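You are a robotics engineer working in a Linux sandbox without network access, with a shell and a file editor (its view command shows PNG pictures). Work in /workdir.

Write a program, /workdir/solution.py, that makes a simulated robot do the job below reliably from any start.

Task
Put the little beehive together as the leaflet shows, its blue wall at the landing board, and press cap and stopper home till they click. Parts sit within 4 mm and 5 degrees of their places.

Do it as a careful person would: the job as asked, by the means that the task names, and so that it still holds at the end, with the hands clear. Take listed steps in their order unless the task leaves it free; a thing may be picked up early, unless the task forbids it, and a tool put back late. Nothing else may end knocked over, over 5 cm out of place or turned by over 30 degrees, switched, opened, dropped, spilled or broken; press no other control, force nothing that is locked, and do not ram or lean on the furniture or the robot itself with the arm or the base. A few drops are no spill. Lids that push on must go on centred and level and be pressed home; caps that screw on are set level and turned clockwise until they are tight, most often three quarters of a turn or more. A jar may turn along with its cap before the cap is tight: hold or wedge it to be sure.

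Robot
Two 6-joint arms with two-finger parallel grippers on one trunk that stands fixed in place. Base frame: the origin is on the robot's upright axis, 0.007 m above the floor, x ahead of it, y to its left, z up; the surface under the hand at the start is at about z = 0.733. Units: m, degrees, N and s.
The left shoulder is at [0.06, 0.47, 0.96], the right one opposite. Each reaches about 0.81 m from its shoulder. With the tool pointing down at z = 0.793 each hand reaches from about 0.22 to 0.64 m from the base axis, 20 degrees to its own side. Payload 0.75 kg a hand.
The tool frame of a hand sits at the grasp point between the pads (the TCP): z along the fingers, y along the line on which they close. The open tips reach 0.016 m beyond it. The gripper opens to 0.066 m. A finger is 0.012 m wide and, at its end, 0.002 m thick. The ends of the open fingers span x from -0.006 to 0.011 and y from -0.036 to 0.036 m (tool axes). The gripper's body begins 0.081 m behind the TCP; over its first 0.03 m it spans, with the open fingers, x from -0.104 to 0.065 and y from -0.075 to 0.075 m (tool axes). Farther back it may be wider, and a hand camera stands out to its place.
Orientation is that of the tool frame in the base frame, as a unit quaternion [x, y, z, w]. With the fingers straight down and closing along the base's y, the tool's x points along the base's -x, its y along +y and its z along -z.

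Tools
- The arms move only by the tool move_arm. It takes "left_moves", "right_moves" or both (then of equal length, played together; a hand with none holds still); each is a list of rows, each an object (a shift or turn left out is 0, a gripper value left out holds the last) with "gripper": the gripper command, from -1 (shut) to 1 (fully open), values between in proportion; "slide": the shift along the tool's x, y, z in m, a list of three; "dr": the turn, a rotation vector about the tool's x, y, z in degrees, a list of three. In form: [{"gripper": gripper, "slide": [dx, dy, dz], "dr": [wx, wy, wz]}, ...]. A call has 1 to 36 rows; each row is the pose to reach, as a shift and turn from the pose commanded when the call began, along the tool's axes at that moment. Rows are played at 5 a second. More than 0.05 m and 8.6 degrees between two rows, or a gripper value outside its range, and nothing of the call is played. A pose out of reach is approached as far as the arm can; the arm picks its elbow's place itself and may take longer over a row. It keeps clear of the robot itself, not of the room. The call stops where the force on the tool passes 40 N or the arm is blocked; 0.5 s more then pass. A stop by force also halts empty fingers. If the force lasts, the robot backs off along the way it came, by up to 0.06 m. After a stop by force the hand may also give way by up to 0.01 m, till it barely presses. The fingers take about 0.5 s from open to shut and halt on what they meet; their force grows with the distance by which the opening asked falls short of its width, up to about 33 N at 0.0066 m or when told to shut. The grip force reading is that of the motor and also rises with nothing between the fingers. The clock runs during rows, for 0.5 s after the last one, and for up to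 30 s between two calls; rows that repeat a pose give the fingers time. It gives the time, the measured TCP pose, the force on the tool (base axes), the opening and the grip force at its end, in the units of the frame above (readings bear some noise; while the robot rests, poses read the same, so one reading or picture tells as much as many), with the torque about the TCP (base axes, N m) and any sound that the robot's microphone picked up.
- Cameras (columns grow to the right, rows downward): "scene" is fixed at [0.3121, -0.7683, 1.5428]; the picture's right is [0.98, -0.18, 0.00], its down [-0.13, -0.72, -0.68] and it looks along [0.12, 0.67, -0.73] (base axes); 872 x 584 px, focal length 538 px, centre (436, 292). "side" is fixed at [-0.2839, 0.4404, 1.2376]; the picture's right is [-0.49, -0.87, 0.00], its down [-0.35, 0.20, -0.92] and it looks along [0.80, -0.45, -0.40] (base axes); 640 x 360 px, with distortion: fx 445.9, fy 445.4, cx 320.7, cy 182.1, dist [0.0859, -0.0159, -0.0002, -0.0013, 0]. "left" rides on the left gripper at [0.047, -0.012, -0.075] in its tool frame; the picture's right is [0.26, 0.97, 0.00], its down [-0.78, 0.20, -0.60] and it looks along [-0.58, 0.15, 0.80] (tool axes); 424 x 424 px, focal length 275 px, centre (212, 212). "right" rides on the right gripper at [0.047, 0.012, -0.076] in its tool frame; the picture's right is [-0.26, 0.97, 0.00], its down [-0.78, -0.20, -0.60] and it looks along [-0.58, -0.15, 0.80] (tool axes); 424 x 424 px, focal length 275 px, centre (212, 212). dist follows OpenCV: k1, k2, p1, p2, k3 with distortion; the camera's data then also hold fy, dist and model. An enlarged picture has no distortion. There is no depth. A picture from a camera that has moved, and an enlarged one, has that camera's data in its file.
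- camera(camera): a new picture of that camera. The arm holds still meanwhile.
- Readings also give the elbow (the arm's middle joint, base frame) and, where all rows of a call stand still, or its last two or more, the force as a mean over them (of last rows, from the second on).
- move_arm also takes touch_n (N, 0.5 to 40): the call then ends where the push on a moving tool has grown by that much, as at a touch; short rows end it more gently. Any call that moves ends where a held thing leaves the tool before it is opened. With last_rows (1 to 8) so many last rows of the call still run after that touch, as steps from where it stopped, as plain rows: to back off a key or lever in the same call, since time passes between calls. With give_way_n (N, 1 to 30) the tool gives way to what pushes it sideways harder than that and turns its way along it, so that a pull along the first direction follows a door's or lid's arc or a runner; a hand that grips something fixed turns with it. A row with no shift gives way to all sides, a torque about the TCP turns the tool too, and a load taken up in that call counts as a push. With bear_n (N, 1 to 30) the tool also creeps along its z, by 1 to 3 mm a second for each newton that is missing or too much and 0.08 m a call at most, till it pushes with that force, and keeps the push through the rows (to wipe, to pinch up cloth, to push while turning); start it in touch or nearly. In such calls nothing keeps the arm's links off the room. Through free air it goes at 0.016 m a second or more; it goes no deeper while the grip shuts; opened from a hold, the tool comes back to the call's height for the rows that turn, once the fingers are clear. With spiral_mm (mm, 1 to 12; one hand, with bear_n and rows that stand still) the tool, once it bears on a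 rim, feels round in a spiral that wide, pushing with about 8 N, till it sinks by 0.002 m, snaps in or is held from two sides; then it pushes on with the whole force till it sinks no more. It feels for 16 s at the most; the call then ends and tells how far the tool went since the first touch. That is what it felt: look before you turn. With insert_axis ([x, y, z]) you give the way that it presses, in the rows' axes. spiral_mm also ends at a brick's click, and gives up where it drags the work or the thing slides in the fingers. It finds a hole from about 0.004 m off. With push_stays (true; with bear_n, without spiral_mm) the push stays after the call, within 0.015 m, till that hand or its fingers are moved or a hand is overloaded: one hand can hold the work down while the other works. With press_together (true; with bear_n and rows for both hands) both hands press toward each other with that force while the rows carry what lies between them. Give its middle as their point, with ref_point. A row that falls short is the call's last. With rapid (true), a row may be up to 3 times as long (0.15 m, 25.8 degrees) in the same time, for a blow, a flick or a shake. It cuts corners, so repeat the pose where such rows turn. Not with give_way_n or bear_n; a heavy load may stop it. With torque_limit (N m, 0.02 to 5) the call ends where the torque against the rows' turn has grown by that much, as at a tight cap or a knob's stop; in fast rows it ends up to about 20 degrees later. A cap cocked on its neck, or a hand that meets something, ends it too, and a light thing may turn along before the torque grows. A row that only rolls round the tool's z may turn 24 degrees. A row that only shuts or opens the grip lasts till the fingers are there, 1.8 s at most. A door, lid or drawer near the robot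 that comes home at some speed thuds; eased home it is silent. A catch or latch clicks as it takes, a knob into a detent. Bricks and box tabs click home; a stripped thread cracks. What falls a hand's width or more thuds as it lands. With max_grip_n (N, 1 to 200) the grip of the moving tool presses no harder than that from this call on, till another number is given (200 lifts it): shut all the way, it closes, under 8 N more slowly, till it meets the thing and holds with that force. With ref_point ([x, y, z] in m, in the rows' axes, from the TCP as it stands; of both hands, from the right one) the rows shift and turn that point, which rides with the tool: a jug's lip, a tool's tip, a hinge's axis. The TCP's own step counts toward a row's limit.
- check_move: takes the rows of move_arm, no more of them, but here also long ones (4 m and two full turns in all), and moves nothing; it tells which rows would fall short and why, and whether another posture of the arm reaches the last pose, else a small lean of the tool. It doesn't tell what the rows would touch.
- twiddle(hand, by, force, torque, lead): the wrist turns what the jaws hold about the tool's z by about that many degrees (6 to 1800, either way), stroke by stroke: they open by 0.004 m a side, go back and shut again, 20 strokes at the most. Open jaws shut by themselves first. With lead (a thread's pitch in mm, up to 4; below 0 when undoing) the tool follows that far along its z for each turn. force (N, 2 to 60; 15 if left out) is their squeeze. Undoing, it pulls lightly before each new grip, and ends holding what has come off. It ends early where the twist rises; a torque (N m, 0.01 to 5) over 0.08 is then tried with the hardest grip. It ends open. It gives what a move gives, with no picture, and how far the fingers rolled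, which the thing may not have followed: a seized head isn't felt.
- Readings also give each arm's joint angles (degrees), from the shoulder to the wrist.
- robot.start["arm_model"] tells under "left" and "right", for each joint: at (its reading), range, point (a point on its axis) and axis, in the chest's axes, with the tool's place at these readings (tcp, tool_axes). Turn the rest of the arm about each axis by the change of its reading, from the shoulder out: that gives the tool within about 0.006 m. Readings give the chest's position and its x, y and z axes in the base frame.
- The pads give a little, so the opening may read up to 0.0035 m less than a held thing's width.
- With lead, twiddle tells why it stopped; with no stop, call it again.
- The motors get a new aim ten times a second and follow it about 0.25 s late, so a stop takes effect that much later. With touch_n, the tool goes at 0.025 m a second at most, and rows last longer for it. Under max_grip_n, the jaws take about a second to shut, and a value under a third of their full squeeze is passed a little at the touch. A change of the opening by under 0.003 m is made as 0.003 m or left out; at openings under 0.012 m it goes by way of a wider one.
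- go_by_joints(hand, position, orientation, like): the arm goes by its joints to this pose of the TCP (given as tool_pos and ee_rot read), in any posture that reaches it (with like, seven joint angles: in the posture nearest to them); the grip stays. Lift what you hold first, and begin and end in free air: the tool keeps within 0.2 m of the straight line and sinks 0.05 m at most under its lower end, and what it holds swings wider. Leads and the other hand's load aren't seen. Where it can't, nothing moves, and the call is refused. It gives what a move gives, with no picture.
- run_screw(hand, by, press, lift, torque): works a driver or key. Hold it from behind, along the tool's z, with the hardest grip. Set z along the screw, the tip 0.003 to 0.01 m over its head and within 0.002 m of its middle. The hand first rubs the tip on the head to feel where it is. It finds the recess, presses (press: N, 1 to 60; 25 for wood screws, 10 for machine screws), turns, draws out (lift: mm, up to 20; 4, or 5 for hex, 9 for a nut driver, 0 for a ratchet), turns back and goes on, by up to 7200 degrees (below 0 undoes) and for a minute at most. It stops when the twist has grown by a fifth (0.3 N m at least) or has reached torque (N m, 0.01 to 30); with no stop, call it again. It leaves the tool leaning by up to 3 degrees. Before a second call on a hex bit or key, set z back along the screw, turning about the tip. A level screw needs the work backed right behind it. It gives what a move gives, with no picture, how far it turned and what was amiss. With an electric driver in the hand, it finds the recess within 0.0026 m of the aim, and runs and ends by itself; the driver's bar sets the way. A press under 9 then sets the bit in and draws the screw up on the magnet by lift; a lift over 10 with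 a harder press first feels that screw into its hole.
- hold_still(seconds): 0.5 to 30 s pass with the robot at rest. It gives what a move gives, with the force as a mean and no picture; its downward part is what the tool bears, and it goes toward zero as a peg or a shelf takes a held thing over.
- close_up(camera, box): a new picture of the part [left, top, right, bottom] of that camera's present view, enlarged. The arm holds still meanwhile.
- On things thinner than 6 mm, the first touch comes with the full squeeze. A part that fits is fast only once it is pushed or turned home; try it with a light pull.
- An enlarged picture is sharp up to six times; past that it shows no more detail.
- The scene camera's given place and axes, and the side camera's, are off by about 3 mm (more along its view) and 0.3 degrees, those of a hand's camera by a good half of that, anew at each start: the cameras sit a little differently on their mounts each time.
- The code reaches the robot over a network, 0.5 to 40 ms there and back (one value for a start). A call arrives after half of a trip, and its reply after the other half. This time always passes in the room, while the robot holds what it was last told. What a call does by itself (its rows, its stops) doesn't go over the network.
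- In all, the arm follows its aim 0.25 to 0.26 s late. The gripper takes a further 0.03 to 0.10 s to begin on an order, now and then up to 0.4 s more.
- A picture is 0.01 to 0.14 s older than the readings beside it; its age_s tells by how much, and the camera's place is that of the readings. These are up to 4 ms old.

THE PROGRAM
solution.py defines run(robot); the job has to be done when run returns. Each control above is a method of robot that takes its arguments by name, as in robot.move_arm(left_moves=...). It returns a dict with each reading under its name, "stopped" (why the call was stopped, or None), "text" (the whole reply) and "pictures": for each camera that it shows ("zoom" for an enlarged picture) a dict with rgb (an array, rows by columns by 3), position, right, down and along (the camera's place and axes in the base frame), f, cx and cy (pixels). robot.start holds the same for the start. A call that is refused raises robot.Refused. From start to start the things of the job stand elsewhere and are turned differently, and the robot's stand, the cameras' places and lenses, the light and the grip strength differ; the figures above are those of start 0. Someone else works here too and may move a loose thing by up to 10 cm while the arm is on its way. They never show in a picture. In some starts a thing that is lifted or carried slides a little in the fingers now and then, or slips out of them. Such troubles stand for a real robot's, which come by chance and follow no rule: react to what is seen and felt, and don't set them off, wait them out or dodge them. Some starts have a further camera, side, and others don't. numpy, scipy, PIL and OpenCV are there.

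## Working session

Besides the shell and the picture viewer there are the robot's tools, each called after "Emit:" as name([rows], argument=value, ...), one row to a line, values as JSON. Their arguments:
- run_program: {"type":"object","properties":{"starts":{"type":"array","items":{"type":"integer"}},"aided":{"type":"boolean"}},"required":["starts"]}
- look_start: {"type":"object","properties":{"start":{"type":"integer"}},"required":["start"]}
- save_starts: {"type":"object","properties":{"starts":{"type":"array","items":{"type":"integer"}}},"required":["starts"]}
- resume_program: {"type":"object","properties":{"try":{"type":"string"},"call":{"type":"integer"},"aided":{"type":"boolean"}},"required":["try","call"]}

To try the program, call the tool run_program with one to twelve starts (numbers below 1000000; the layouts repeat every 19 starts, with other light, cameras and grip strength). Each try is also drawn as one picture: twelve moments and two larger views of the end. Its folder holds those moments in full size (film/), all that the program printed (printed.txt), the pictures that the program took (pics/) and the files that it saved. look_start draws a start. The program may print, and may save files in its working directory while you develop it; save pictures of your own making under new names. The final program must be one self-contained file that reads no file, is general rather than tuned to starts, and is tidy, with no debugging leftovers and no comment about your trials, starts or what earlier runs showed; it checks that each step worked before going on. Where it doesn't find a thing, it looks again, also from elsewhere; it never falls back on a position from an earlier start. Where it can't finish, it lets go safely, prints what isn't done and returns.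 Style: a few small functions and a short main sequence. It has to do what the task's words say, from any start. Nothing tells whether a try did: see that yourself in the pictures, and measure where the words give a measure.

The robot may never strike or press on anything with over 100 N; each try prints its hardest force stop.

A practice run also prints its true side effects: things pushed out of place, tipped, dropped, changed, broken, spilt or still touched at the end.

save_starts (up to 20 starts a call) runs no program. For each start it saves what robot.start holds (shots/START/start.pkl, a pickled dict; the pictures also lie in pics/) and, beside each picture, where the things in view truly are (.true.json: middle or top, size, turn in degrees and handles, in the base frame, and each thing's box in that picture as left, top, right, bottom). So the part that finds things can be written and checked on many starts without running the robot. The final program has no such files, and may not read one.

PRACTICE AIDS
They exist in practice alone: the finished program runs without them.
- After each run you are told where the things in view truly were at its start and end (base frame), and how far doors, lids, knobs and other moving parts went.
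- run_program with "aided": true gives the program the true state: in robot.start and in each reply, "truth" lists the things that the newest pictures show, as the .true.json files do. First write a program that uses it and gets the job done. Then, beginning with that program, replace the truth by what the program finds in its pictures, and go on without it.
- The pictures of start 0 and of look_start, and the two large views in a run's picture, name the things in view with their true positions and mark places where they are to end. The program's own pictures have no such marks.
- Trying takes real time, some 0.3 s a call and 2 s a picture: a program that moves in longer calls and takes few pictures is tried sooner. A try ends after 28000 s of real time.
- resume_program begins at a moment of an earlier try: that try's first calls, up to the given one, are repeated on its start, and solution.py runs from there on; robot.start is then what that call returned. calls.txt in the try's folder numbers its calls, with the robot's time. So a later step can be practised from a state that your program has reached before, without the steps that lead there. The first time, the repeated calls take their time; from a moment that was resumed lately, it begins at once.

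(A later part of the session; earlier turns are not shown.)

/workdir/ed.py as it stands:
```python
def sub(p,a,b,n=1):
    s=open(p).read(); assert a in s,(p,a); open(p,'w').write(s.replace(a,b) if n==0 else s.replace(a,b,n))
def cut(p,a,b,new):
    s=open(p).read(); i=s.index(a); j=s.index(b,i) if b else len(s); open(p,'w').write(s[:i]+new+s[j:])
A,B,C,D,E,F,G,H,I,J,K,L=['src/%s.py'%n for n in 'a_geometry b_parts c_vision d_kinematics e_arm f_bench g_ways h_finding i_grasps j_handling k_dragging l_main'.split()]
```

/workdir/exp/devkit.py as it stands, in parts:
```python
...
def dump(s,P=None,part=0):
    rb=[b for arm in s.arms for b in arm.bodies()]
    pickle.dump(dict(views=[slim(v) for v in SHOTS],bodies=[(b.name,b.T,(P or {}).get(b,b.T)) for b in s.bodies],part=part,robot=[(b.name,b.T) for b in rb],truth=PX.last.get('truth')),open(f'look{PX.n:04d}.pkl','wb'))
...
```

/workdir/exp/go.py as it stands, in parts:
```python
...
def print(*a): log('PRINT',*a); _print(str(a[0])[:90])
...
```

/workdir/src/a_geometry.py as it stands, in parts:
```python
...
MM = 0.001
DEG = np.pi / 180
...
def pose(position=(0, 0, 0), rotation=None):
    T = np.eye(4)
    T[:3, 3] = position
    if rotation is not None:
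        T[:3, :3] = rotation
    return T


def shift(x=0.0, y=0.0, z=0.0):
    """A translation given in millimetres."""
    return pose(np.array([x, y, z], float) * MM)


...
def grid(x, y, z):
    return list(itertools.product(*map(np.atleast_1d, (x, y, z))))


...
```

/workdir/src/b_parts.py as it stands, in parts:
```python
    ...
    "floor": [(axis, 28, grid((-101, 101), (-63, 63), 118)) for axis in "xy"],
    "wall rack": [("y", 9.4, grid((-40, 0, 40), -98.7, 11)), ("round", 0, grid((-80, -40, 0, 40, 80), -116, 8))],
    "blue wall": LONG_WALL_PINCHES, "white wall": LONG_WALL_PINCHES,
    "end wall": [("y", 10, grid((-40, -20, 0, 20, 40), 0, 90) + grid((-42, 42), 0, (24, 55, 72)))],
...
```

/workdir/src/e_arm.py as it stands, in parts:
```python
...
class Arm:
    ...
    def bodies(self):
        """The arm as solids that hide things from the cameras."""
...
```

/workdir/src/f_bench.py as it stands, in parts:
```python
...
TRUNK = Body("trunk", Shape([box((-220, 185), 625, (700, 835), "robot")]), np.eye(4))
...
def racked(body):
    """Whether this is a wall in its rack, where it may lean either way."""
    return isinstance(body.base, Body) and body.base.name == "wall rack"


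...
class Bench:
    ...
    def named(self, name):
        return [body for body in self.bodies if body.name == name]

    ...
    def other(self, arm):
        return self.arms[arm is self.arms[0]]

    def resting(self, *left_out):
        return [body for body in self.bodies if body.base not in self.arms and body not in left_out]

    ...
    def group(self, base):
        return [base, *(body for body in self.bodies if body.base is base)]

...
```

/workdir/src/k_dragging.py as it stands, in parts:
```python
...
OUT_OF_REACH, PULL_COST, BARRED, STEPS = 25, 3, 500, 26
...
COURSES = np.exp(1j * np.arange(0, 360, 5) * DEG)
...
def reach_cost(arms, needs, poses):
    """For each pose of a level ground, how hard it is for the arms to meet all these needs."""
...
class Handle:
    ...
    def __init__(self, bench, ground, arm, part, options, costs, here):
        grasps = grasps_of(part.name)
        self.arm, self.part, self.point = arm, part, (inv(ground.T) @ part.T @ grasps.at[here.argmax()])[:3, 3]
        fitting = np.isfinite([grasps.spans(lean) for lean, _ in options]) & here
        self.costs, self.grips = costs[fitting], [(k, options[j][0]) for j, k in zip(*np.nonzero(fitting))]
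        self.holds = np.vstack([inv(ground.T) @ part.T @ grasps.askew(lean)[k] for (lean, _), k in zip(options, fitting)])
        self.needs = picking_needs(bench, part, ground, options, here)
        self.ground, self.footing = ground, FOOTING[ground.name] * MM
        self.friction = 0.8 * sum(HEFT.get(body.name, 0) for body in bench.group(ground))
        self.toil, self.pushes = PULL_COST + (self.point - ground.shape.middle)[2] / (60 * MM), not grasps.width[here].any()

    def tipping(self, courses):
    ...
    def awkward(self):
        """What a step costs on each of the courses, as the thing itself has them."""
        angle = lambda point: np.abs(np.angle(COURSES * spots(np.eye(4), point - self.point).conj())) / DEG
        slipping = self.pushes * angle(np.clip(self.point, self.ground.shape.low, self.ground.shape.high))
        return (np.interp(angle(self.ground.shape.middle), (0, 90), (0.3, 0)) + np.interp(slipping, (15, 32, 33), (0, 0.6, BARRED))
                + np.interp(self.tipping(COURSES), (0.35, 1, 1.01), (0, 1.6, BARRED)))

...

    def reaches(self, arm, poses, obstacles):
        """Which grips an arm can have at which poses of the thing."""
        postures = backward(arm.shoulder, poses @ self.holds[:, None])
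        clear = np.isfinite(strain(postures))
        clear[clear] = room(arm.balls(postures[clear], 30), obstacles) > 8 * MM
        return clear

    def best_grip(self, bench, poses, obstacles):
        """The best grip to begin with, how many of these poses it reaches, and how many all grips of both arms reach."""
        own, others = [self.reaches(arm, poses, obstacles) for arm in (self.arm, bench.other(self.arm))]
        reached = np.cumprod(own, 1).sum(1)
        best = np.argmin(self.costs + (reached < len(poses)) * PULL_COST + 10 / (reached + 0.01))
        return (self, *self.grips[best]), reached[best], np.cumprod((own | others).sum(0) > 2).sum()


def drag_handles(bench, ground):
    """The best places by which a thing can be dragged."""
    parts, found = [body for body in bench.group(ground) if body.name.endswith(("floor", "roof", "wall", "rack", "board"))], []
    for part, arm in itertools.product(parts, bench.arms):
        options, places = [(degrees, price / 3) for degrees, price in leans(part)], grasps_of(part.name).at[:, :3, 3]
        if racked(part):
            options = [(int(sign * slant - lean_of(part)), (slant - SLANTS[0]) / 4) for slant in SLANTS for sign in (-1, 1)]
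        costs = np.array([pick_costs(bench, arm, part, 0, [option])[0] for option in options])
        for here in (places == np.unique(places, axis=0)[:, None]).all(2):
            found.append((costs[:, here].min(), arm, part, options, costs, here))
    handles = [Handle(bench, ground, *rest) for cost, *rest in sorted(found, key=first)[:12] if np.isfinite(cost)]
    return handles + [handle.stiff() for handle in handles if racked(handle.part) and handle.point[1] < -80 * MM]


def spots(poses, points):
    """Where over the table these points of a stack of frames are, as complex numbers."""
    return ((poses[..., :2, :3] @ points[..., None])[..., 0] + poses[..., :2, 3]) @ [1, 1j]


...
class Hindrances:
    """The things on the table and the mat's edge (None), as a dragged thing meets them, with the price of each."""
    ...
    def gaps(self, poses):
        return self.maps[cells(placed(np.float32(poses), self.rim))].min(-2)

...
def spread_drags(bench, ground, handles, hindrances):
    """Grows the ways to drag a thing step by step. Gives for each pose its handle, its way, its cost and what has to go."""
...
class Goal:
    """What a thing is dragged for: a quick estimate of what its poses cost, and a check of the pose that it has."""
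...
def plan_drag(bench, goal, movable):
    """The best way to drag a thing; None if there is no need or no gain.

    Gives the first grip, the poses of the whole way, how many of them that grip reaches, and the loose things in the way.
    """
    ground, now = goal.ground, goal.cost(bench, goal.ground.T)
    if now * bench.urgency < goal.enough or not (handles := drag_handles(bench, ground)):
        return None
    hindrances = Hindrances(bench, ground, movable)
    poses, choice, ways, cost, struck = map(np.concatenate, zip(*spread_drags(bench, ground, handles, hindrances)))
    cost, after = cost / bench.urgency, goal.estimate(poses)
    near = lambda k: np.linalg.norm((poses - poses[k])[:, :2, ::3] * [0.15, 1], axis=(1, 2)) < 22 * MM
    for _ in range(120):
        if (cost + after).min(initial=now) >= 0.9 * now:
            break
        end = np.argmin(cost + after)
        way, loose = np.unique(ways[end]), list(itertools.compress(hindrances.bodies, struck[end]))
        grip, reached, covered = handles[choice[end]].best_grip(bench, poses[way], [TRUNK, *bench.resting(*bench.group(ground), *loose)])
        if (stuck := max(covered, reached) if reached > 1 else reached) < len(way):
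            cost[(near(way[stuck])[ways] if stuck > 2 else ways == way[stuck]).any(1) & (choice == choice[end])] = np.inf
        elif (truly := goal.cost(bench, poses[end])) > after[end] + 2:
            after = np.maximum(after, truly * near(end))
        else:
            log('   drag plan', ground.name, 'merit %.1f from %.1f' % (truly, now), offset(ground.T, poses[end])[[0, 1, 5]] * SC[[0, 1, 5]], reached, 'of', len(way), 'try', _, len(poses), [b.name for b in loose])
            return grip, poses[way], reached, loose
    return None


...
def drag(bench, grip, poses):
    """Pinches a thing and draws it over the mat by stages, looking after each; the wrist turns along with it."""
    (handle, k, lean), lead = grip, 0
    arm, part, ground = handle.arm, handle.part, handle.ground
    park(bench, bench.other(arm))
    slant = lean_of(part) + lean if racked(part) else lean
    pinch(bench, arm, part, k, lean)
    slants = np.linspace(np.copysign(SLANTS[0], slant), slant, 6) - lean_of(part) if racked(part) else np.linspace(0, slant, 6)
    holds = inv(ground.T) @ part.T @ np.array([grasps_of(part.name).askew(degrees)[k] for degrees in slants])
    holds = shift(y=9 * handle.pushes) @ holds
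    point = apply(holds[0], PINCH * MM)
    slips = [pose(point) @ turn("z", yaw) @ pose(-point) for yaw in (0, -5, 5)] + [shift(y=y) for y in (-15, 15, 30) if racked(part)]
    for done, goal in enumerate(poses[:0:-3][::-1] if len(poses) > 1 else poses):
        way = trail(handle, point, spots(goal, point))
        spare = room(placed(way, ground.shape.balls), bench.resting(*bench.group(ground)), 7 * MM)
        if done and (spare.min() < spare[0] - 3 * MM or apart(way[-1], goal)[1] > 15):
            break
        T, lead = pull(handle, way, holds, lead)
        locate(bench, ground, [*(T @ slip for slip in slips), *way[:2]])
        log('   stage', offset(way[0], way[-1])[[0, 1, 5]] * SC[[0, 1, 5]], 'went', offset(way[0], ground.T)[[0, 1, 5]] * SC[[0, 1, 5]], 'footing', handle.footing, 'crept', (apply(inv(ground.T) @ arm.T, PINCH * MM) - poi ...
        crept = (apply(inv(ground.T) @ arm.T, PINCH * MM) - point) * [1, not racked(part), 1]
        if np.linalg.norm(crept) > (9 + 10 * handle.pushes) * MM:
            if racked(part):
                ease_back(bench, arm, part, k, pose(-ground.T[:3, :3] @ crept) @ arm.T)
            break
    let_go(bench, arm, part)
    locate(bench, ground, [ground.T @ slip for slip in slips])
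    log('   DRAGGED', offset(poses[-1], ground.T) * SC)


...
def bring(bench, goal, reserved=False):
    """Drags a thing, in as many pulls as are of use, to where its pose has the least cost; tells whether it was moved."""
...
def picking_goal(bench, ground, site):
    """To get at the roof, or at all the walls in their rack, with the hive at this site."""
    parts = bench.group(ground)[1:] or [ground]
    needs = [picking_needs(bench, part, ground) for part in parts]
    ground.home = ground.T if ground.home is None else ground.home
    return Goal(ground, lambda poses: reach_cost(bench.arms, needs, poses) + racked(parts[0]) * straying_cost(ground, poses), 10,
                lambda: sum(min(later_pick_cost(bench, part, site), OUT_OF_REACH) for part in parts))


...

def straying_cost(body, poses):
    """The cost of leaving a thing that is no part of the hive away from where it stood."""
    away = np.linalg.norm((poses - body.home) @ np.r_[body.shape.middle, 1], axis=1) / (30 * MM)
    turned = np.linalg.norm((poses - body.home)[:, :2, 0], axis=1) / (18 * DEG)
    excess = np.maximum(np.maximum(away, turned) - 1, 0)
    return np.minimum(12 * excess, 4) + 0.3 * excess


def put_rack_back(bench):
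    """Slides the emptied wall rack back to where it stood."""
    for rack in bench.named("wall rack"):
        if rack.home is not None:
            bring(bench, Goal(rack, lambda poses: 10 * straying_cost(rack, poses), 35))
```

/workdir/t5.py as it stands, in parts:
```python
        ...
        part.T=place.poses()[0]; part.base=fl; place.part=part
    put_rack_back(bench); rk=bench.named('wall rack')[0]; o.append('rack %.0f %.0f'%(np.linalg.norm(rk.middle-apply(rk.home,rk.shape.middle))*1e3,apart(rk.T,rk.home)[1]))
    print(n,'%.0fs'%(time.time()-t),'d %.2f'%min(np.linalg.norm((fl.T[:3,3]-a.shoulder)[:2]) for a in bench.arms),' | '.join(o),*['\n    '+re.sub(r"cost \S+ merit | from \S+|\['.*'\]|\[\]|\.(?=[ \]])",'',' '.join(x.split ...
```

```bash
cd /workdir && cat > /tmp/e.py <<'EOF'
from ed import *
sub(K,'''        grip, reached, covered = handles[choice[end]].best_grip(bench, poses[way], [TRUNK, *bench.resting(*bench.group(ground), *loose)])
''','''        obstacles, alike = [TRUNK, *bench.resting(*bench.group(ground), *loose)], filter(handles[choice[end]].like, handles)
        reached, covered, grip = max((handle.best_grip(bench, poses[way], obstacles) for handle in alike), key=first)
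''')
sub(K,'''"""The best grip to begin with, how many of these poses it reaches, and how many all grips of both arms reach."""''',
'''"""How many of these poses the best grip reaches, how many all grips of both arms reach, and that grip."""''')
sub(K,"return (self, *self.grips[best]), reached[best], np.cumprod((own | others).sum(0) > 2).sum()","return reached[best], np.cumprod((own | others).sum(0) > 2).sum(), (self, *self.grips[best])")
sub(K,"    def reaches(",'''    def like(self, other):
        return self.footing == other.footing and np.allclose(self.point, other.point)

    def reaches(''')
sub('t5.py',"    put_rack_back(bench);","    pickle.dump([(b.name,b.T,b.home,b.base and bench.bodies.index(b.base)) for b in bench.bodies],open(f'/tmp/end{n}.pkl','wb'))\n    if os.environ.get('RB'): exec(open('/tmp/rb.py').read())\n    put_rack_back(bench);")
EOF
PYTHONPATH=$PYTHONPATH:/workdir python3 /tmp/e.py; cat > /tmp/rb.py <<'EOF'
rk=bench.named('wall rack')[0]; hs=drag_handles(bench,rk); hi=Hindrances(bench,rk,[])
poses,choice,ways_,cost,struck=map(np.concatenate,zip(*spread_drags(bench,rk,hs,hi)))
away=np.linalg.norm((poses-rk.home)@np.r_[rk.shape.middle,1],axis=1)*1e3; tu=np.linalg.norm((poses-rk.home)[:,:2,0],axis=1)/DEG; sc=np.maximum(away/30,tu/18)
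for j,h in enumerate(hs):
    m=np.nonzero(choice==j)[0]
    if len(m): k=m[sc[m].argmin()]; print('   ',h.arm.side,h.point*1e3,len(m),'best %.0f %.0f cost %.0f'%(away[k],tu[k],cost[k]),'reach at home %.0f'%reach_cost(bench.arms,[h.needs],rk.home[None])[0],h.best_grip(bench,poses[np.unique(ways_[k])],bench.resting(rk))[:2],len(np.unique(ways_[k])))
print('gaps at home',hi.gaps(rk.home),hi.at_first,[b and b.name for b in hi.bodies])
EOF
export OMP_NUM_THREADS=1 OPENBLAS_NUM_THREADS=1 RB=1; (timeout 500 python3 t5.py 035_125 > /tmp/a.txt 2>&1 & timeout 500 python3 t5.py 14  > /tmp/b.txt 2>&1; wait); cat /tmp/a.txt /tmp/b.txt | grep -v "drag plan" | cut -c1-150
```

```text
    right [-40. -99.  11.] 1992 best 123 27 cost 17 reach at home 13 (np.int64(5), np.int64(6)) 18
    left [ -80. -116.    8.] 101 best 236 10 cost 5 reach at home 2 (np.int64(3), np.int64(3)) 3
    right [ -0. -99.  11.] 2859 best 121 23 cost 17 reach at home 13 (np.int64(5), np.int64(8)) 18
    right [  -0. -116.    8.] 82 best 201 13 cost 8 reach at home 1 (np.int64(5), np.int64(5)) 7
    right [  40. -116.    8.] 71 best 182 24 cost 7 reach at home 1 (np.int64(5), np.int64(6)) 6
    left [  -0. -116.    8.] 65 best 202 12 cost 7 reach at home 1 (np.int64(3), np.int64(5)) 7
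    right [ -40. -116.    8.] 79 best 228 5 cost 6 reach at home 1 (np.int64(3), np.int64(4)) 6
    left [ -40. -116.    8.] 129 best 224 2 cost 8 reach at home 1 (np.int64(5), np.int64(5)) 6
    right [  80. -116.    8.] 106 best 171 38 cost 6 reach at home 1 (np.int64(6), np.int64(5)) 7
    right [ 40. -99.  11.] 1835 best 87 20 cost 19 reach at home 12 (np.int64(5), np.int64(10)) 20
    left [-40. -99.  11.] 2621 best 122 29 cost 16 reach at home 13 (np.int64(3), np.int64(4)) 17
    left [  40. -116.    8.] 79 best 181 23 cost 7 reach at home 1 (np.int64(1), np.int64(6)) 6
gaps at home [31 99 99 28] [91 43 32 29] [None, 'floor', 'holder', 'frame rack']
125 19s d 0.42 rack 243 21 
    [roof 0] [yell 0] right floor [101 -63 118] lean 0 f115 [gree 3] left end wall [-40 -88 96] lean 32 f225
    left [ -80. -116.    8.] 9 best 115 27 cost 5 reach at home 1 (np.int64(0), np.int64(0)) 3
gaps at home [17 99 99 26] [21 99 99 12] [None, 'floor', 'holder', 'frame rack']
14 23s d 0.52 white 9>0 | rack 128 39 
    wall rack merit 33.1 [ -15 -104 34] 10 of 10 try 8 5563  
    floor merit 31.5 [-134 -141 61] 21 of 21 try 0 60211  
    roof merit 5.0 [ -50 -117 -0] 9 of 9 try 0 52857  right roof [-0 -0 55] lean -20 f120 [stop 0] [yell 1] [cage 0] [cap 1] right floor [101 -63 118]
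    wall rack merit 19.4 [ -20 -115 39] 11 of 11 try 1 3334  left end wall [-40 -46 96] lean 18 f90
```

```bash
cd /workdir && cat > /tmp/e.py <<'EOF'
from ed import *
sub(B,'''("round", 0, grid((-80, -40, 0, 40, 80), -116, 8))],''','''
                  ("round", 0, grid((-70, 0, 70), (-116, 78), 8) + grid((-118, 118), (-75, -19, 37), 8))],''')
sub(B,"-98.7, 11)), \n","-98.7, 11)),\n")
sub(K,'''        self.toil, self.pushes = PULL_COST + (self.point - ground.shape.middle)[2] / (60 * MM), not grasps.width[here].any()
''','''        self.toil = PULL_COST + (self.point - ground.shape.middle)[2] / (60 * MM)
        self.inward = (np.clip(self.point, ground.shape.low, ground.shape.high) - self.point) * [1, 1, 0]  # for a push
''')
sub(K,'''        angle = lambda point: np.abs(np.angle(COURSES * spots(np.eye(4), point - self.point).conj())) / DEG
        slipping = self.pushes * angle(np.clip(self.point, self.ground.shape.low, self.ground.shape.high))
        return (np.interp(angle(self.ground.shape.middle), (0, 90), (0.3, 0)) + np.interp(slipping, (15, 32, 33), (0, 0.6, BARRED))
''','''        angle = lambda way: np.abs(np.angle(COURSES * (way @ [1, -1j, 0]))) / DEG
        return (np.interp(angle(self.ground.shape.middle - self.point), (0, 90), (0.3, 0))
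                + np.interp(angle(self.inward) * self.inward.any(), (15, 32, 33), (0, 0.6, BARRED))
''')
sub(K,"shift(y=9 * handle.pushes) @ holds","pose(0.7 * handle.inward) @ holds")
sub(K,"(9 + 10 * handle.pushes) * MM","9 * MM + np.linalg.norm(handle.inward)")
sub(K,"sorted(found, key=first)[:12]","sorted(found, key=first)[:14]")
cut(K,"def straying_cost","",'''def straying(body, poses):
    """By how much these poses of a thing that is no part of the hive lie too far from where it stood."""
    away = np.linalg.norm((poses - body.home) @ np.r_[body.shape.middle, 1], axis=1) / (30 * MM)
    turned = np.linalg.norm((poses - body.home)[:, :2, 0], axis=1) / (18 * DEG)
    return np.linalg.norm(np.maximum([away, turned], 1) - 1, axis=0)


def put_rack_back(bench):
    """Slides the emptied wall rack back to where it stood."""
    for rack in bench.named("wall rack"):
        if rack.home is not None:
            bring(bench, Goal(rack, lambda poses: np.interp(straying(rack, poses), (0, 0.3, 20), (0, 25, 300)), 24))
''')
sub(K,'''    return Goal(ground, lambda poses: reach_cost(bench.arms, needs, poses) + racked(parts[0]) * straying_cost(ground, poses), 10,
''','''    bother = lambda poses: racked(parts[0]) * np.interp(straying(ground, poses), (0, 0.3, 20), (0, 4, 10))
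    return Goal(ground, lambda poses: reach_cost(bench.arms, needs, poses) + bother(poses), 10,
''')
EOF
PYTHONPATH=$PYTHONPATH:/workdir python3 /tmp/e.py; export OMP_NUM_THREADS=1 OPENBLAS_NUM_THREADS=1; (timeout 500 python3 t5.py 035_125 036_129 > /tmp/a.txt 2>&1 & timeout 500 python3 t5.py 036_132 14  > /tmp/b.txt 2>&1; wait); cat /tmp/a.txt /tmp/b.txt | grep -v "drag plan" | cut -c1-450
```

```text
125 23s d 0.42 rack 161 10 
    [roof 0] [yell 0] right floor [101 -63 118] lean 0 f115 [gree 3] left end wall [-40 -88 96] lean 32 f225 right wall rack [ 40 -99 11] lean 20 f90 right wall rack [ 40 -99 11] lean 20 f90 left wall rack [ 40 -99 11] lean 35 f90
129 16s d 0.47 rack 27 14 
    [gree 1] [stop 0] [cap 1] right floor [101 -63 118] lean 0 f115 left end wall [ 42 -88 78] lean 25 f90 left wall rack [ 40 -99 11] lean 10 f90
132 22s d 0.46 rack 25 10 
    right floor [-101 63 118] lean 10 f115 left end wall [-40 -88 96] lean 38 f90 left end wall [-42 -88 78] lean 25 f90 left wall rack [ -70 -116 8] lean 0 f90 left wall rack [-40 -99 11] lean 25 f90 left wall rack [-40 -99 11] lean 35 f90 left wall rack [-40 -99 11] lean 35 f90
14 21s d 0.52 white 9>0 | rack 128 39 
    right roof [-0 -0 55] lean -20 f120 [stop 0] [yell 1] [cage 0] [cap 1] right floor [101 -63 118] lean 0 f115 left end wall [-40 -46 96] lean 18 f90
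```

```bash
cd /workdir; ./mk 2 5
```

```text
missing []
missing []
```

Emit:
run_program(starts=[136,137,138,139,140,141,142])

```text
start 136: the program ran to its end; ended at 1265 s after 1459 calls; force stops 0; side effects: none; picture: runs/040_start136/film.png
truly, at the start (base frame, m): hive floor middle [0.564, -0.085, 0.805], turned -106.0 degrees; blue front wall middle [0.655, 0.182, 0.796], turned -95.0 degrees; white back wall middle [0.705, 0.178, 0.796], turned -95.0 degrees; end wall middle [0.609, 0.186, 0.796], turned -95.0 degrees; end wall middle [0.568, 0.19, 0.796], turned -95.0 degrees; yellow entrance slide middle [0.406, -0.113, 0.741], turned 157.0 degrees; green vent slide middle [0.331, -0.03, 0.783], turned -98.0 degrees; comb frame middle [0.483, 0.328, 0.786], turned -104.0 degrees; comb frame middle [0.472, 0.285, 0.786], turned -104.0 degrees; comb frame middle [0.461, 0.243, 0.786], turned -104.0 degrees; comb frame middle [0.45, 0.2, 0.786], turned -104.0 degrees; black feeder middle [0.556, 0.422, 0.78], turned -48.0 degrees; sugar slab middle [0.427, 0.11, 0.782], turned -104.0 degrees; crown board middle [0.293, -0.352, 0.749], turned -103.0 degrees; queen cage middle [0.275, -0.206, 0.773], turned 87.0 degrees; hive roof middle [0.519, -0.394, 0.772], turned -131.0 degrees
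truly, at the end (base frame, m): hive floor middle [0.497, -0.336, 0.805], turned -140.0 degrees; blue front wall middle [0.465, -0.298, 0.82], turned -140.0 degrees; white back wall middle [0.547, -0.394, 0.82], turned 40.0 degrees; end wall middle [0.583, -0.282, 0.82], turned 130.0 degrees; end wall middle [0.429, -0.411, 0.82], turned -50.0 degrees; yellow entrance slide middle [0.456, -0.287, 0.808], turned -140.0 degrees; green vent slide middle [0.556, -0.406, 0.808], turned 40.0 degrees; comb frame middle [0.559, -0.301, 0.82], turned -140.0 degrees; comb frame middle [0.48, -0.369, 0.82], turned 40.0 degrees; comb frame middle [0.533, -0.324, 0.82], turned -140.0 degrees; comb frame middle [0.506, -0.347, 0.82], turned -140.0 degrees; black feeder middle [0.453, -0.392, 0.82], turned 40.0 degrees; sugar slab middle [0.451, -0.392, 0.82], turned -140.0 degrees; crown board middle [0.504, -0.346, 0.874], turned -140.0 degrees; queen cage middle [0.517, -0.335, 0.851], turned 21.0 degrees; hive roof middle [0.506, -0.346, 0.895], turned -140.0 degrees
missing []

start 137: the program ran to its end; ended at 1463 s after 1670 calls; force stops 1, the hardest at 40 N; side effects: none; picture: runs/040_start137/film.png
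truly, at the start (base frame, m): hive floor middle [0.557, -0.064, 0.813], turned -86.0 degrees; blue front wall middle [0.606, 0.207, 0.804], turned -78.0 degrees; white back wall middle [0.655, 0.218, 0.804], turned -78.0 degrees; end wall middle [0.561, 0.197, 0.804], turned -78.0 degrees; end wall middle [0.52, 0.188, 0.804], turned -78.0 degrees; yellow entrance slide middle [0.451, -0.142, 0.749], turned 97.0 degrees; green vent slide middle [0.377, -0.229, 0.749], turned 148.0 degrees; comb frame middle [0.375, 0.353, 0.794], turned -86.0 degrees; comb frame middle [0.379, 0.309, 0.794], turned -86.0 degrees; comb frame middle [0.382, 0.265, 0.794], turned -86.0 degrees; comb frame middle [0.385, 0.222, 0.794], turned -86.0 degrees; black feeder middle [0.388, 0.175, 0.794], turned -86.0 degrees; sugar slab middle [0.391, 0.129, 0.79], turned -86.0 degrees; crown board middle [0.406, -0.41, 0.757], turned -90.0 degrees; queen cage middle [0.713, -0.127, 0.781], turned 139.0 degrees; hive roof middle [0.639, -0.433, 0.78], turned 169.0 degrees
truly, at the end (base frame, m): hive floor middle [0.415, -0.386, 0.813], turned -82.0 degrees; blue front wall middle [0.366, -0.393, 0.828], turned -82.0 degrees; white back wall middle [0.491, -0.374, 0.828], turned 98.0 degrees; end wall middle [0.414, -0.284, 0.828], turned -172.0 degrees; end wall middle [0.444, -0.484, 0.828], turned 8.0 degrees; yellow entrance slide middle [0.352, -0.395, 0.816], turned -82.0 degrees; green vent slide middle [0.505, -0.372, 0.816], turned 98.0 degrees; comb frame middle [0.429, -0.383, 0.828], turned -81.0 degrees; comb frame middle [0.425, -0.348, 0.828], turned -82.0 degrees; comb frame middle [0.434, -0.418, 0.828], turned -81.0 degrees; comb frame middle [0.42, -0.313, 0.828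], turned -82.0 degrees; black feeder middle [0.44, -0.452, 0.828], turned -82.0 degrees; sugar slab middle [0.442, -0.452, 0.828], turned -82.0 degrees; crown board middle [0.429, -0.383, 0.882], turned -82.0 degrees; queen cage middle [0.427, -0.365, 0.859], turned 7.0 degrees; hive roof middle [0.43, -0.384, 0.903], turned 98.0 degrees
the yellow slide has shifted in the fingers
the left arm has no free way
stopped in row 9 (right hand): the force on the tool passed its limit at 40 N (the reading
missing []

start 138: the program ran to its end; ended at 1358 s after 1644 calls; force stops 0; side effects: none; picture: runs/040_start138/film.png
truly, at the start (base frame, m): hive floor middle [0.608, -0.164, 0.811], turned -77.0 degrees; blue front wall middle [0.667, 0.112, 0.802], turned -118.0 degrees; white back wall middle [0.711, 0.088, 0.802], turned -118.0 degrees; end wall middle [0.626, 0.133, 0.802], turned -118.0 degrees; end wall middle [0.589, 0.153, 0.802], turned -118.0 degrees; yellow entrance slide middle [0.421, -0.314, 0.752], turned -129.0 degrees; green vent slide middle [0.331, -0.127, 0.762], turned 62.0 degrees; comb frame middle [0.458, 0.269, 0.792], turned -102.0 degrees; comb frame middle [0.449, 0.225, 0.792], turned -102.0 degrees; comb frame middle [0.44, 0.182, 0.792], turned -102.0 degrees; comb frame middle [0.431, 0.139, 0.792], turned -102.0 degrees; black feeder middle [0.474, 0.354, 0.786], turned -136.0 degrees; sugar slab middle [0.412, 0.048, 0.787], turned -102.0 degrees; crown board middle [0.358, -0.556, 0.755], turned -94.0 degrees; queen cage middle [0.437, -0.175, 0.778], turned 110.0 degrees; hive roof middle [0.577, -0.522, 0.777], turned -110.0 degrees
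truly, at the end (base frame, m): hive floor middle [0.478, -0.229, 0.811], turned -112.0 degrees; blue front wall middle [0.432, -0.21, 0.826], turned -112.0 degrees; white back wall middle [0.549, -0.257, 0.826], turned 68.0 degrees; end wall middle [0.528, -0.14, 0.826], turned -22.0 degrees; end wall middle [0.452, -0.328, 0.826], turned 158.0 degrees; yellow entrance slide middle [0.418, -0.204, 0.813], turned -112.0 degrees; green vent slide middle [0.562, -0.263, 0.813], turned 68.0 degrees; comb frame middle [0.518, -0.169, 0.826], turned 68.0 degrees; comb frame middle [0.477, -0.266, 0.826], turned -112.0 degrees; comb frame middle [0.504, -0.201, 0.826], turned -112.0 degrees; comb frame middle [0.491, -0.234, 0.826], turned -112.0 degrees; black feeder middle [0.464, -0.298, 0.826], turned 68.0 degrees; sugar slab middle [0.465, -0.298, 0.825], turned 68.0 degrees; crown board middle [0.489, -0.234, 0.88], turned -112.0 degrees; queen cage middle [0.496, -0.218, 0.856], turned 139.0 degrees; hive roof middle [0.49, -0.233, 0.9], turned -112.0 degrees
the end wall has shifted in the fingers
missing []

start 139: the program ran to its end; ended at 1452 s after 1619 calls; force stops 0; side effects: none; picture: runs/040_start139/film.png
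truly, at the start (base frame, m): hive floor middle [0.581, -0.172, 0.798], turned -14.0 degrees; blue front wall middle [0.649, 0.095, 0.789], turned -121.0 degrees; white back wall middle [0.692, 0.069, 0.789], turned -121.0 degrees; end wall middle [0.61, 0.119, 0.789], turned -121.0 degrees; end wall middle [0.574, 0.141, 0.789], turned -121.0 degrees; yellow entrance slide middle [0.331, -0.064, 0.734], turned 154.0 degrees; green vent slide middle [0.43, -0.068, 0.749], turned -95.0 degrees; comb frame middle [0.454, 0.29, 0.779], turned -105.0 degrees; comb frame middle [0.443, 0.248, 0.779], turned -105.0 degrees; comb frame middle [0.432, 0.205, 0.779], turned -105.0 degrees; comb frame middle [0.42, 0.163, 0.779], turned -105.0 degrees; black feeder middle [0.409, 0.117, 0.779], turned -105.0 degrees; sugar slab middle [0.397, 0.073, 0.775], turned -105.0 degrees; crown board middle [0.316, -0.466, 0.742], turned -105.0 degrees; queen cage middle [0.302, -0.189, 0.766], turned -14.0 degrees; hive roof middle [0.51, -0.503, 0.765], turned -94.0 degrees
truly, at the end (base frame, m): hive floor middle [0.503, -0.258, 0.798], turned -11.0 degrees; blue front wall middle [0.493, -0.307, 0.813], turned -12.0 degrees; white back wall middle [0.518, -0.183, 0.813], turned 169.0 degrees; end wall middle [0.407, -0.225, 0.813], turned -101.0 degrees; end wall middle [0.605, -0.265, 0.813], turned 79.0 degrees; yellow entrance slide middle [0.491, -0.321, 0.8], turned -12.0 degrees; green vent slide middle [0.522, -0.169, 0.8], turned 169.0 degrees; comb frame middle [0.437, -0.231, 0.813], turned -11.0 degrees; comb frame middle [0.54, -0.253, 0.813], turned 169.0 degrees; comb frame middle [0.472, -0.237, 0.813], turned -11.0 degrees; comb frame middle [0.505, -0.245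, 0.813], turned -11.0 degrees; black feeder middle [0.575, -0.258, 0.813], turned 169.0 degrees; sugar slab middle [0.575, -0.258, 0.813], turned -11.0 degrees; crown board middle [0.506, -0.244, 0.867], turned -11.0 degrees; queen cage middle [0.488, -0.24, 0.844], turned -12.0 degrees; hive roof middle [0.505, -0.245, 0.888], turned 169.0 degrees
the floor is not where it was
the fingers do not get round the blue wall
the fingers missed the blue wall
the yellow slide is out of reach
missing []

start 140: the program ran to its end; ended at 1299 s after 1622 calls; force stops 1, the hardest at 40 N; side effects: none; picture: runs/040_start140/film.png
truly, at the start (base frame, m): hive floor middle [0.607, -0.083, 0.809], turned -87.0 degrees; blue front wall middle [0.604, 0.178, 0.8], turned -82.0 degrees; white back wall middle [0.653, 0.185, 0.8], turned -82.0 degrees; end wall middle [0.558, 0.172, 0.8], turned -82.0 degrees; end wall middle [0.517, 0.166, 0.8], turned -82.0 degrees; yellow entrance slide middle [0.383, 0.046, 0.744], turned -63.0 degrees; green vent slide middle [0.509, -0.2, 0.757], turned -143.0 degrees; comb frame middle [0.392, 0.35, 0.79], turned -82.0 degrees; comb frame middle [0.399, 0.306, 0.79], turned -82.0 degrees; comb frame middle [0.405, 0.263, 0.79], turned -82.0 degrees; comb frame middle [0.411, 0.219, 0.79], turned -82.0 degrees; black feeder middle [0.418, 0.173, 0.79], turned -82.0 degrees; sugar slab middle [0.425, 0.127, 0.785], turned -82.0 degrees; crown board middle [0.458, -0.413, 0.753], turned -80.0 degrees; queen cage middle [0.469, -0.102, 0.776], turned -143.0 degrees; hive roof middle [0.668, -0.403, 0.775], turned -75.0 degrees
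truly, at the end (base frame, m): hive floor middle [0.511, -0.304, 0.809], turned -92.0 degrees; blue front wall middle [0.461, -0.302, 0.824], turned -92.0 degrees; white back wall middle [0.587, -0.307, 0.824], turned 88.0 degrees; end wall middle [0.529, -0.203, 0.824], turned 177.0 degrees; end wall middle [0.52, -0.405, 0.824], turned -2.0 degrees; yellow entrance slide middle [0.447, -0.301, 0.811], turned -92.0 degrees; green vent slide middle [0.602, -0.307, 0.811], turned 88.0 degrees; comb frame middle [0.525, -0.304, 0.824], turned -93.0 degrees; comb frame middle [0.527, -0.27, 0.824], turned 87.0 degrees; comb frame middle [0.523, -0.34, 0.824], turned -93.0 degrees; comb frame middle [0.528, -0.235, 0.824], turned 88.0 degrees; black feeder middle [0.522, -0.374, 0.824], turned -93.0 degrees; sugar slab middle [0.523, -0.374, 0.823], turned -93.0 degrees; crown board middle [0.524, -0.305, 0.878], turned -92.0 degrees; queen cage middle [0.525, -0.287, 0.854], turned -163.0 degrees; hive roof middle [0.525, -0.305, 0.898], turned 87.0 degrees
stopped in row 1 (right hand): the force on the tool passed its limit at 40 N (the reading
missing []

start 141: the program ran to its end; ended at 1469 s after 1662 calls; force stops 11, the hardest at 40 N; side effects: none; picture: runs/040_start141/film.png
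truly, at the start (base frame, m): hive floor middle [0.627, -0.104, 0.808], turned -95.0 degrees; blue front wall middle [0.659, 0.184, 0.799], turned -93.0 degrees; white back wall middle [0.709, 0.181, 0.799], turned -93.0 degrees; end wall middle [0.613, 0.186, 0.799], turned -93.0 degrees; end wall middle [0.571, 0.188, 0.799], turned -93.0 degrees; yellow entrance slide middle [0.389, -0.208, 0.744], turned -158.0 degrees; green vent slide middle [0.354, -0.081, 0.744], turned -117.0 degrees; comb frame middle [0.42, 0.259, 0.789], turned -96.0 degrees; comb frame middle [0.415, 0.215, 0.789], turned -96.0 degrees; comb frame middle [0.41, 0.171, 0.789], turned -96.0 degrees; comb frame middle [0.406, 0.128, 0.789], turned -96.0 degrees; black feeder middle [0.4, 0.081, 0.789], turned -96.0 degrees; sugar slab middle [0.395, 0.035, 0.784], turned -96.0 degrees; crown board middle [0.426, -0.406, 0.752], turned -79.0 degrees; queen cage middle [0.474, -0.161, 0.775], turned -70.0 degrees; hive roof middle [0.653, -0.393, 0.774], turned -70.0 degrees
truly, at the end (base frame, m): hive floor middle [0.49, -0.433, 0.808], turned -91.0 degrees; blue front wall middle [0.44, -0.432, 0.823], turned -91.0 degrees; white back wall middle [0.566, -0.433, 0.823], turned 89.0 degrees; end wall middle [0.504, -0.332, 0.823], turned -1.0 degrees; end wall middle [0.502, -0.534, 0.823], turned -1.0 degrees; yellow entrance slide middle [0.426, -0.432, 0.81], turned -91.0 degrees; green vent slide middle [0.581, -0.433, 0.81], turned 89.0 degrees; comb frame middle [0.505, -0.362, 0.823], turned -91.0 degrees; comb frame middle [0.503, -0.468, 0.823], turned -91.0 degrees; comb frame middle [0.505, -0.397, 0.823], turned -91.0 degrees; comb frame middle [0.504, -0.432, 0.823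], turned -91.0 degrees; black feeder middle [0.504, -0.502, 0.823], turned -91.0 degrees; sugar slab middle [0.504, -0.502, 0.822], turned 90.0 degrees; crown board middle [0.503, -0.433, 0.877], turned -91.0 degrees; queen cage middle [0.503, -0.416, 0.853], turned -16.0 degrees; hive roof middle [0.664, -0.673, 0.774], turned 7.0 degrees
the cage is not where it was
the cage is not where it was
the feeder has shifted in the fingers
stopped in row 5 (right hand): the force on the tool passed its limit at 40 N (the reading
stopped in row 10 (right hand): the force on the tool passed its limit at 40 N (the readin
stopped in row 11 (right hand): the force on the tool passed its limit at 40 N (the readin
stopped in row 12 (right hand): the force on the tool passed its limit at 40 N (the readin
stopped in row 4 (right hand): the force on the tool passed its limit at 40 N (the reading
stopped in row 4 (right hand): the force on the tool passed its limit at 40 N (the reading
stopped in row 6 (right hand): the force on the tool passed its limit at 40 N (the reading
stopped in row 4 (right hand): the force on the tool passed its limit at 40 N (the reading
stopped in row 5 (right hand): the force on the tool passed its limit at 40 N (the reading
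stopped in row 9 (right hand): the force on the tool passed its limit at 40 N (the reading
stopped in row 6 (right hand): the force on the tool passed its limit at 40 N (the reading
missing ['roof']

start 142: the program ran to its end; ended at 1565 s after 1804 calls; force stops 0; side effects: none; picture: runs/040_start142/film.png
truly, at the start (base frame, m): hive floor middle [0.52, -0.213, 0.799], turned -109.0 degrees; blue front wall middle [0.621, 0.023, 0.79], turned -109.0 degrees; white back wall middle [0.669, 0.007, 0.79], turned -109.0 degrees; end wall middle [0.578, 0.038, 0.79], turned -109.0 degrees; end wall middle [0.538, 0.052, 0.79], turned -109.0 degrees; yellow entrance slide middle [0.381, -0.17, 0.735], turned -24.0 degrees; green vent slide middle [0.353, -0.349, 0.735], turned 48.0 degrees; comb frame middle [0.423, 0.198, 0.78], turned -101.0 degrees; comb frame middle [0.415, 0.155, 0.78], turned -101.0 degrees; comb frame middle [0.406, 0.112, 0.78], turned -101.0 degrees; comb frame middle [0.398, 0.069, 0.78], turned -101.0 degrees; black feeder middle [0.665, 0.212, 0.774], turned 108.0 degrees; sugar slab middle [0.38, -0.023, 0.776], turned -101.0 degrees; crown board middle [0.284, -0.443, 0.743], turned -102.0 degrees; queen cage middle [0.25, -0.168, 0.767], turned 6.0 degrees; hive roof middle [0.501, -0.495, 0.766], turned -100.0 degrees
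truly, at the end (base frame, m): hive floor middle [0.52, -0.213, 0.799], turned -110.0 degrees; blue front wall middle [0.473, -0.197, 0.814], turned -110.0 degrees; white back wall middle [0.592, -0.239, 0.814], turned 70.0 degrees; end wall middle [0.567, -0.123, 0.814], turned -20.0 degrees; end wall middle [0.499, -0.313, 0.814], turned 160.0 degrees; yellow entrance slide middle [0.459, -0.192, 0.802], turned -110.0 degrees; green vent slide middle [0.605, -0.245, 0.802], turned 70.0 degrees; comb frame middle [0.557, -0.152, 0.814], turned 70.0 degrees; comb frame middle [0.521, -0.252, 0.814], turned -110.0 degrees; comb frame middle [0.545, -0.185, 0.814], turned 70.0 degrees; comb frame middle [0.534, -0.219, 0.814], turned -109.0 degrees; black feeder middle [0.509, -0.284, 0.814], turned 70.0 degrees; sugar slab middle [0.51, -0.285, 0.814], turned -109.0 degrees; crown board middle [0.533, -0.219, 0.868], turned -110.0 degrees; queen cage middle [0.538, -0.203, 0.845], turned -57.0 degrees; hive roof middle [0.534, -0.217, 0.889], turned -110.0 degrees
the wall rack is not where it was
the crown board does not go in
the fingers do not get round the wall rack
missing []
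```

```bash
cd /workdir && ls && wc src/* && ./sm 040
```

```text
build.py
calib.py
dev.py
dq
dr.py
ed.py
ev
exp
fl.py
fo.py
fw.py
lay.py
lb.py
lg
lk.py
lq
mk
mock.py
mock2.py
mont.py
old
p5
par
par2
pics
r_.py
rk.py
rl.py
rl2.py
rp.py
runs
sb.py
shots
sm
sn.py
solution.py
src
start0
t1.py
t10.py
t11.py
t12.py
t13.py
t14.py
t15.py
t16.py
t17.py
t18.py
t19.py
t2.py
t20.py
t3.py
t4.py
t5.py
t6.py
t7.py
t8.py
t9.py
tm.py
tr.py
v
zo.py
   187    902   6710 src/a_geometry.py
   123   1108   7708 src/b_parts.py
   215   1478  11408 src/c_vision.py
   128   1034   6780 src/d_kinematics.py
   199   1336  10837 src/e_arm.py
   233   1345  11462 src/f_bench.py
    68    436   3616 src/g_ways.py
   373   2781  22419 src/h_finding.py
   231   1668  12358 src/i_grasps.py
   277   1533  13123 src/j_handling.py
   474   3564  28636 src/k_dragging.py
    79    338   2936 src/l_main.py
  2587  17523 137993 total
136 0:AppDpDppmd 1:ppmd 2:ppmdd 3:ppmd 4:pppmd 5:pmd 6:ppmd 7:ppmd 8:ppmd 9:ppmddd 10:ppmd 11:ppmd 12:pmd 13:pmd 14:pmd 15:pmd 16:pmd tidy:pD
137 0:ApApApAp! 0:AApAppDppmd 1:ppmd 2:ppmd 3:ppmmd 4:pppmd 5:pppmd 6:ppmd 7:pppp! 7:md 8:ppmd 9:ppmd 10:ppmmd 11:ppmd 12:pmd 13:pmd 14:pmd 15:pmd 16:pF!F 16:md tidy:
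138 0:ApApAppDpDppmd 1:ppmd 2:p! 2:pmd 3:ppmmmmmmd 4:pmmd 5:ppmd 6:ppmd 7:pmd 8:ppmd 9:ppmd 10:ppmdd 11:ppmd 12:pmd 13:pmmd 14:pmd 15:pmd 16:pmd tidy:pD
139 0:p! 0:AppDpDppmmd 1:p! 1:pp! 1:pmd 2:ppmd 3:ppmmdd 4:! 4:Tppmd 5:pmd 6:ppmmd 7:pmd 8:ppmd 9:ppmd 10:ppmd 11:ppmd 12:pmmd 13:pmd 14:pmd 15:pmd 16:pmd tidy:pD
140 0:ApApApApApF!F 0:AppDppmd 1:ppmd 2:ppmmd 3:ppmd 4:ppmd 5:pppmd 6:ppmd 7:ppmd 8:ppmmd 9:ppmd 10:ppmd 11:ppmd 12:pmmd 13:pmd 14:pmd 15:pmd 16:pmd tidy:
141 0:ApAppDp! 0:p! 0:pDpDppmd 1:ppmd 2:ppmd 3:ppmd 4:pppmd 5:ppmd 6:p! 6:ppmd 7:pmd 8:ppmd 9:ppmd 10:ppmd 11:ppmd 12:pmd 13:pmd 14:pmd 15:pmd 16:pF!FF!FF!FF!FF!FF!FF!FF!FF!FF!F tidy:AF!FA
142 0:pDAppppDppmd 1:ppmmmd 2:ppmd 3:ppmd 4:pppmmd 5:pppmd 6:! 6:ppmd 7:pmd 8:ppmd 9:ppmmd 10:ppmd 11:pmd 12:pmmmmmmmm! 12:md 13:pmd 14:pmd 15:pppmd 16:pmd tidy:p!
```

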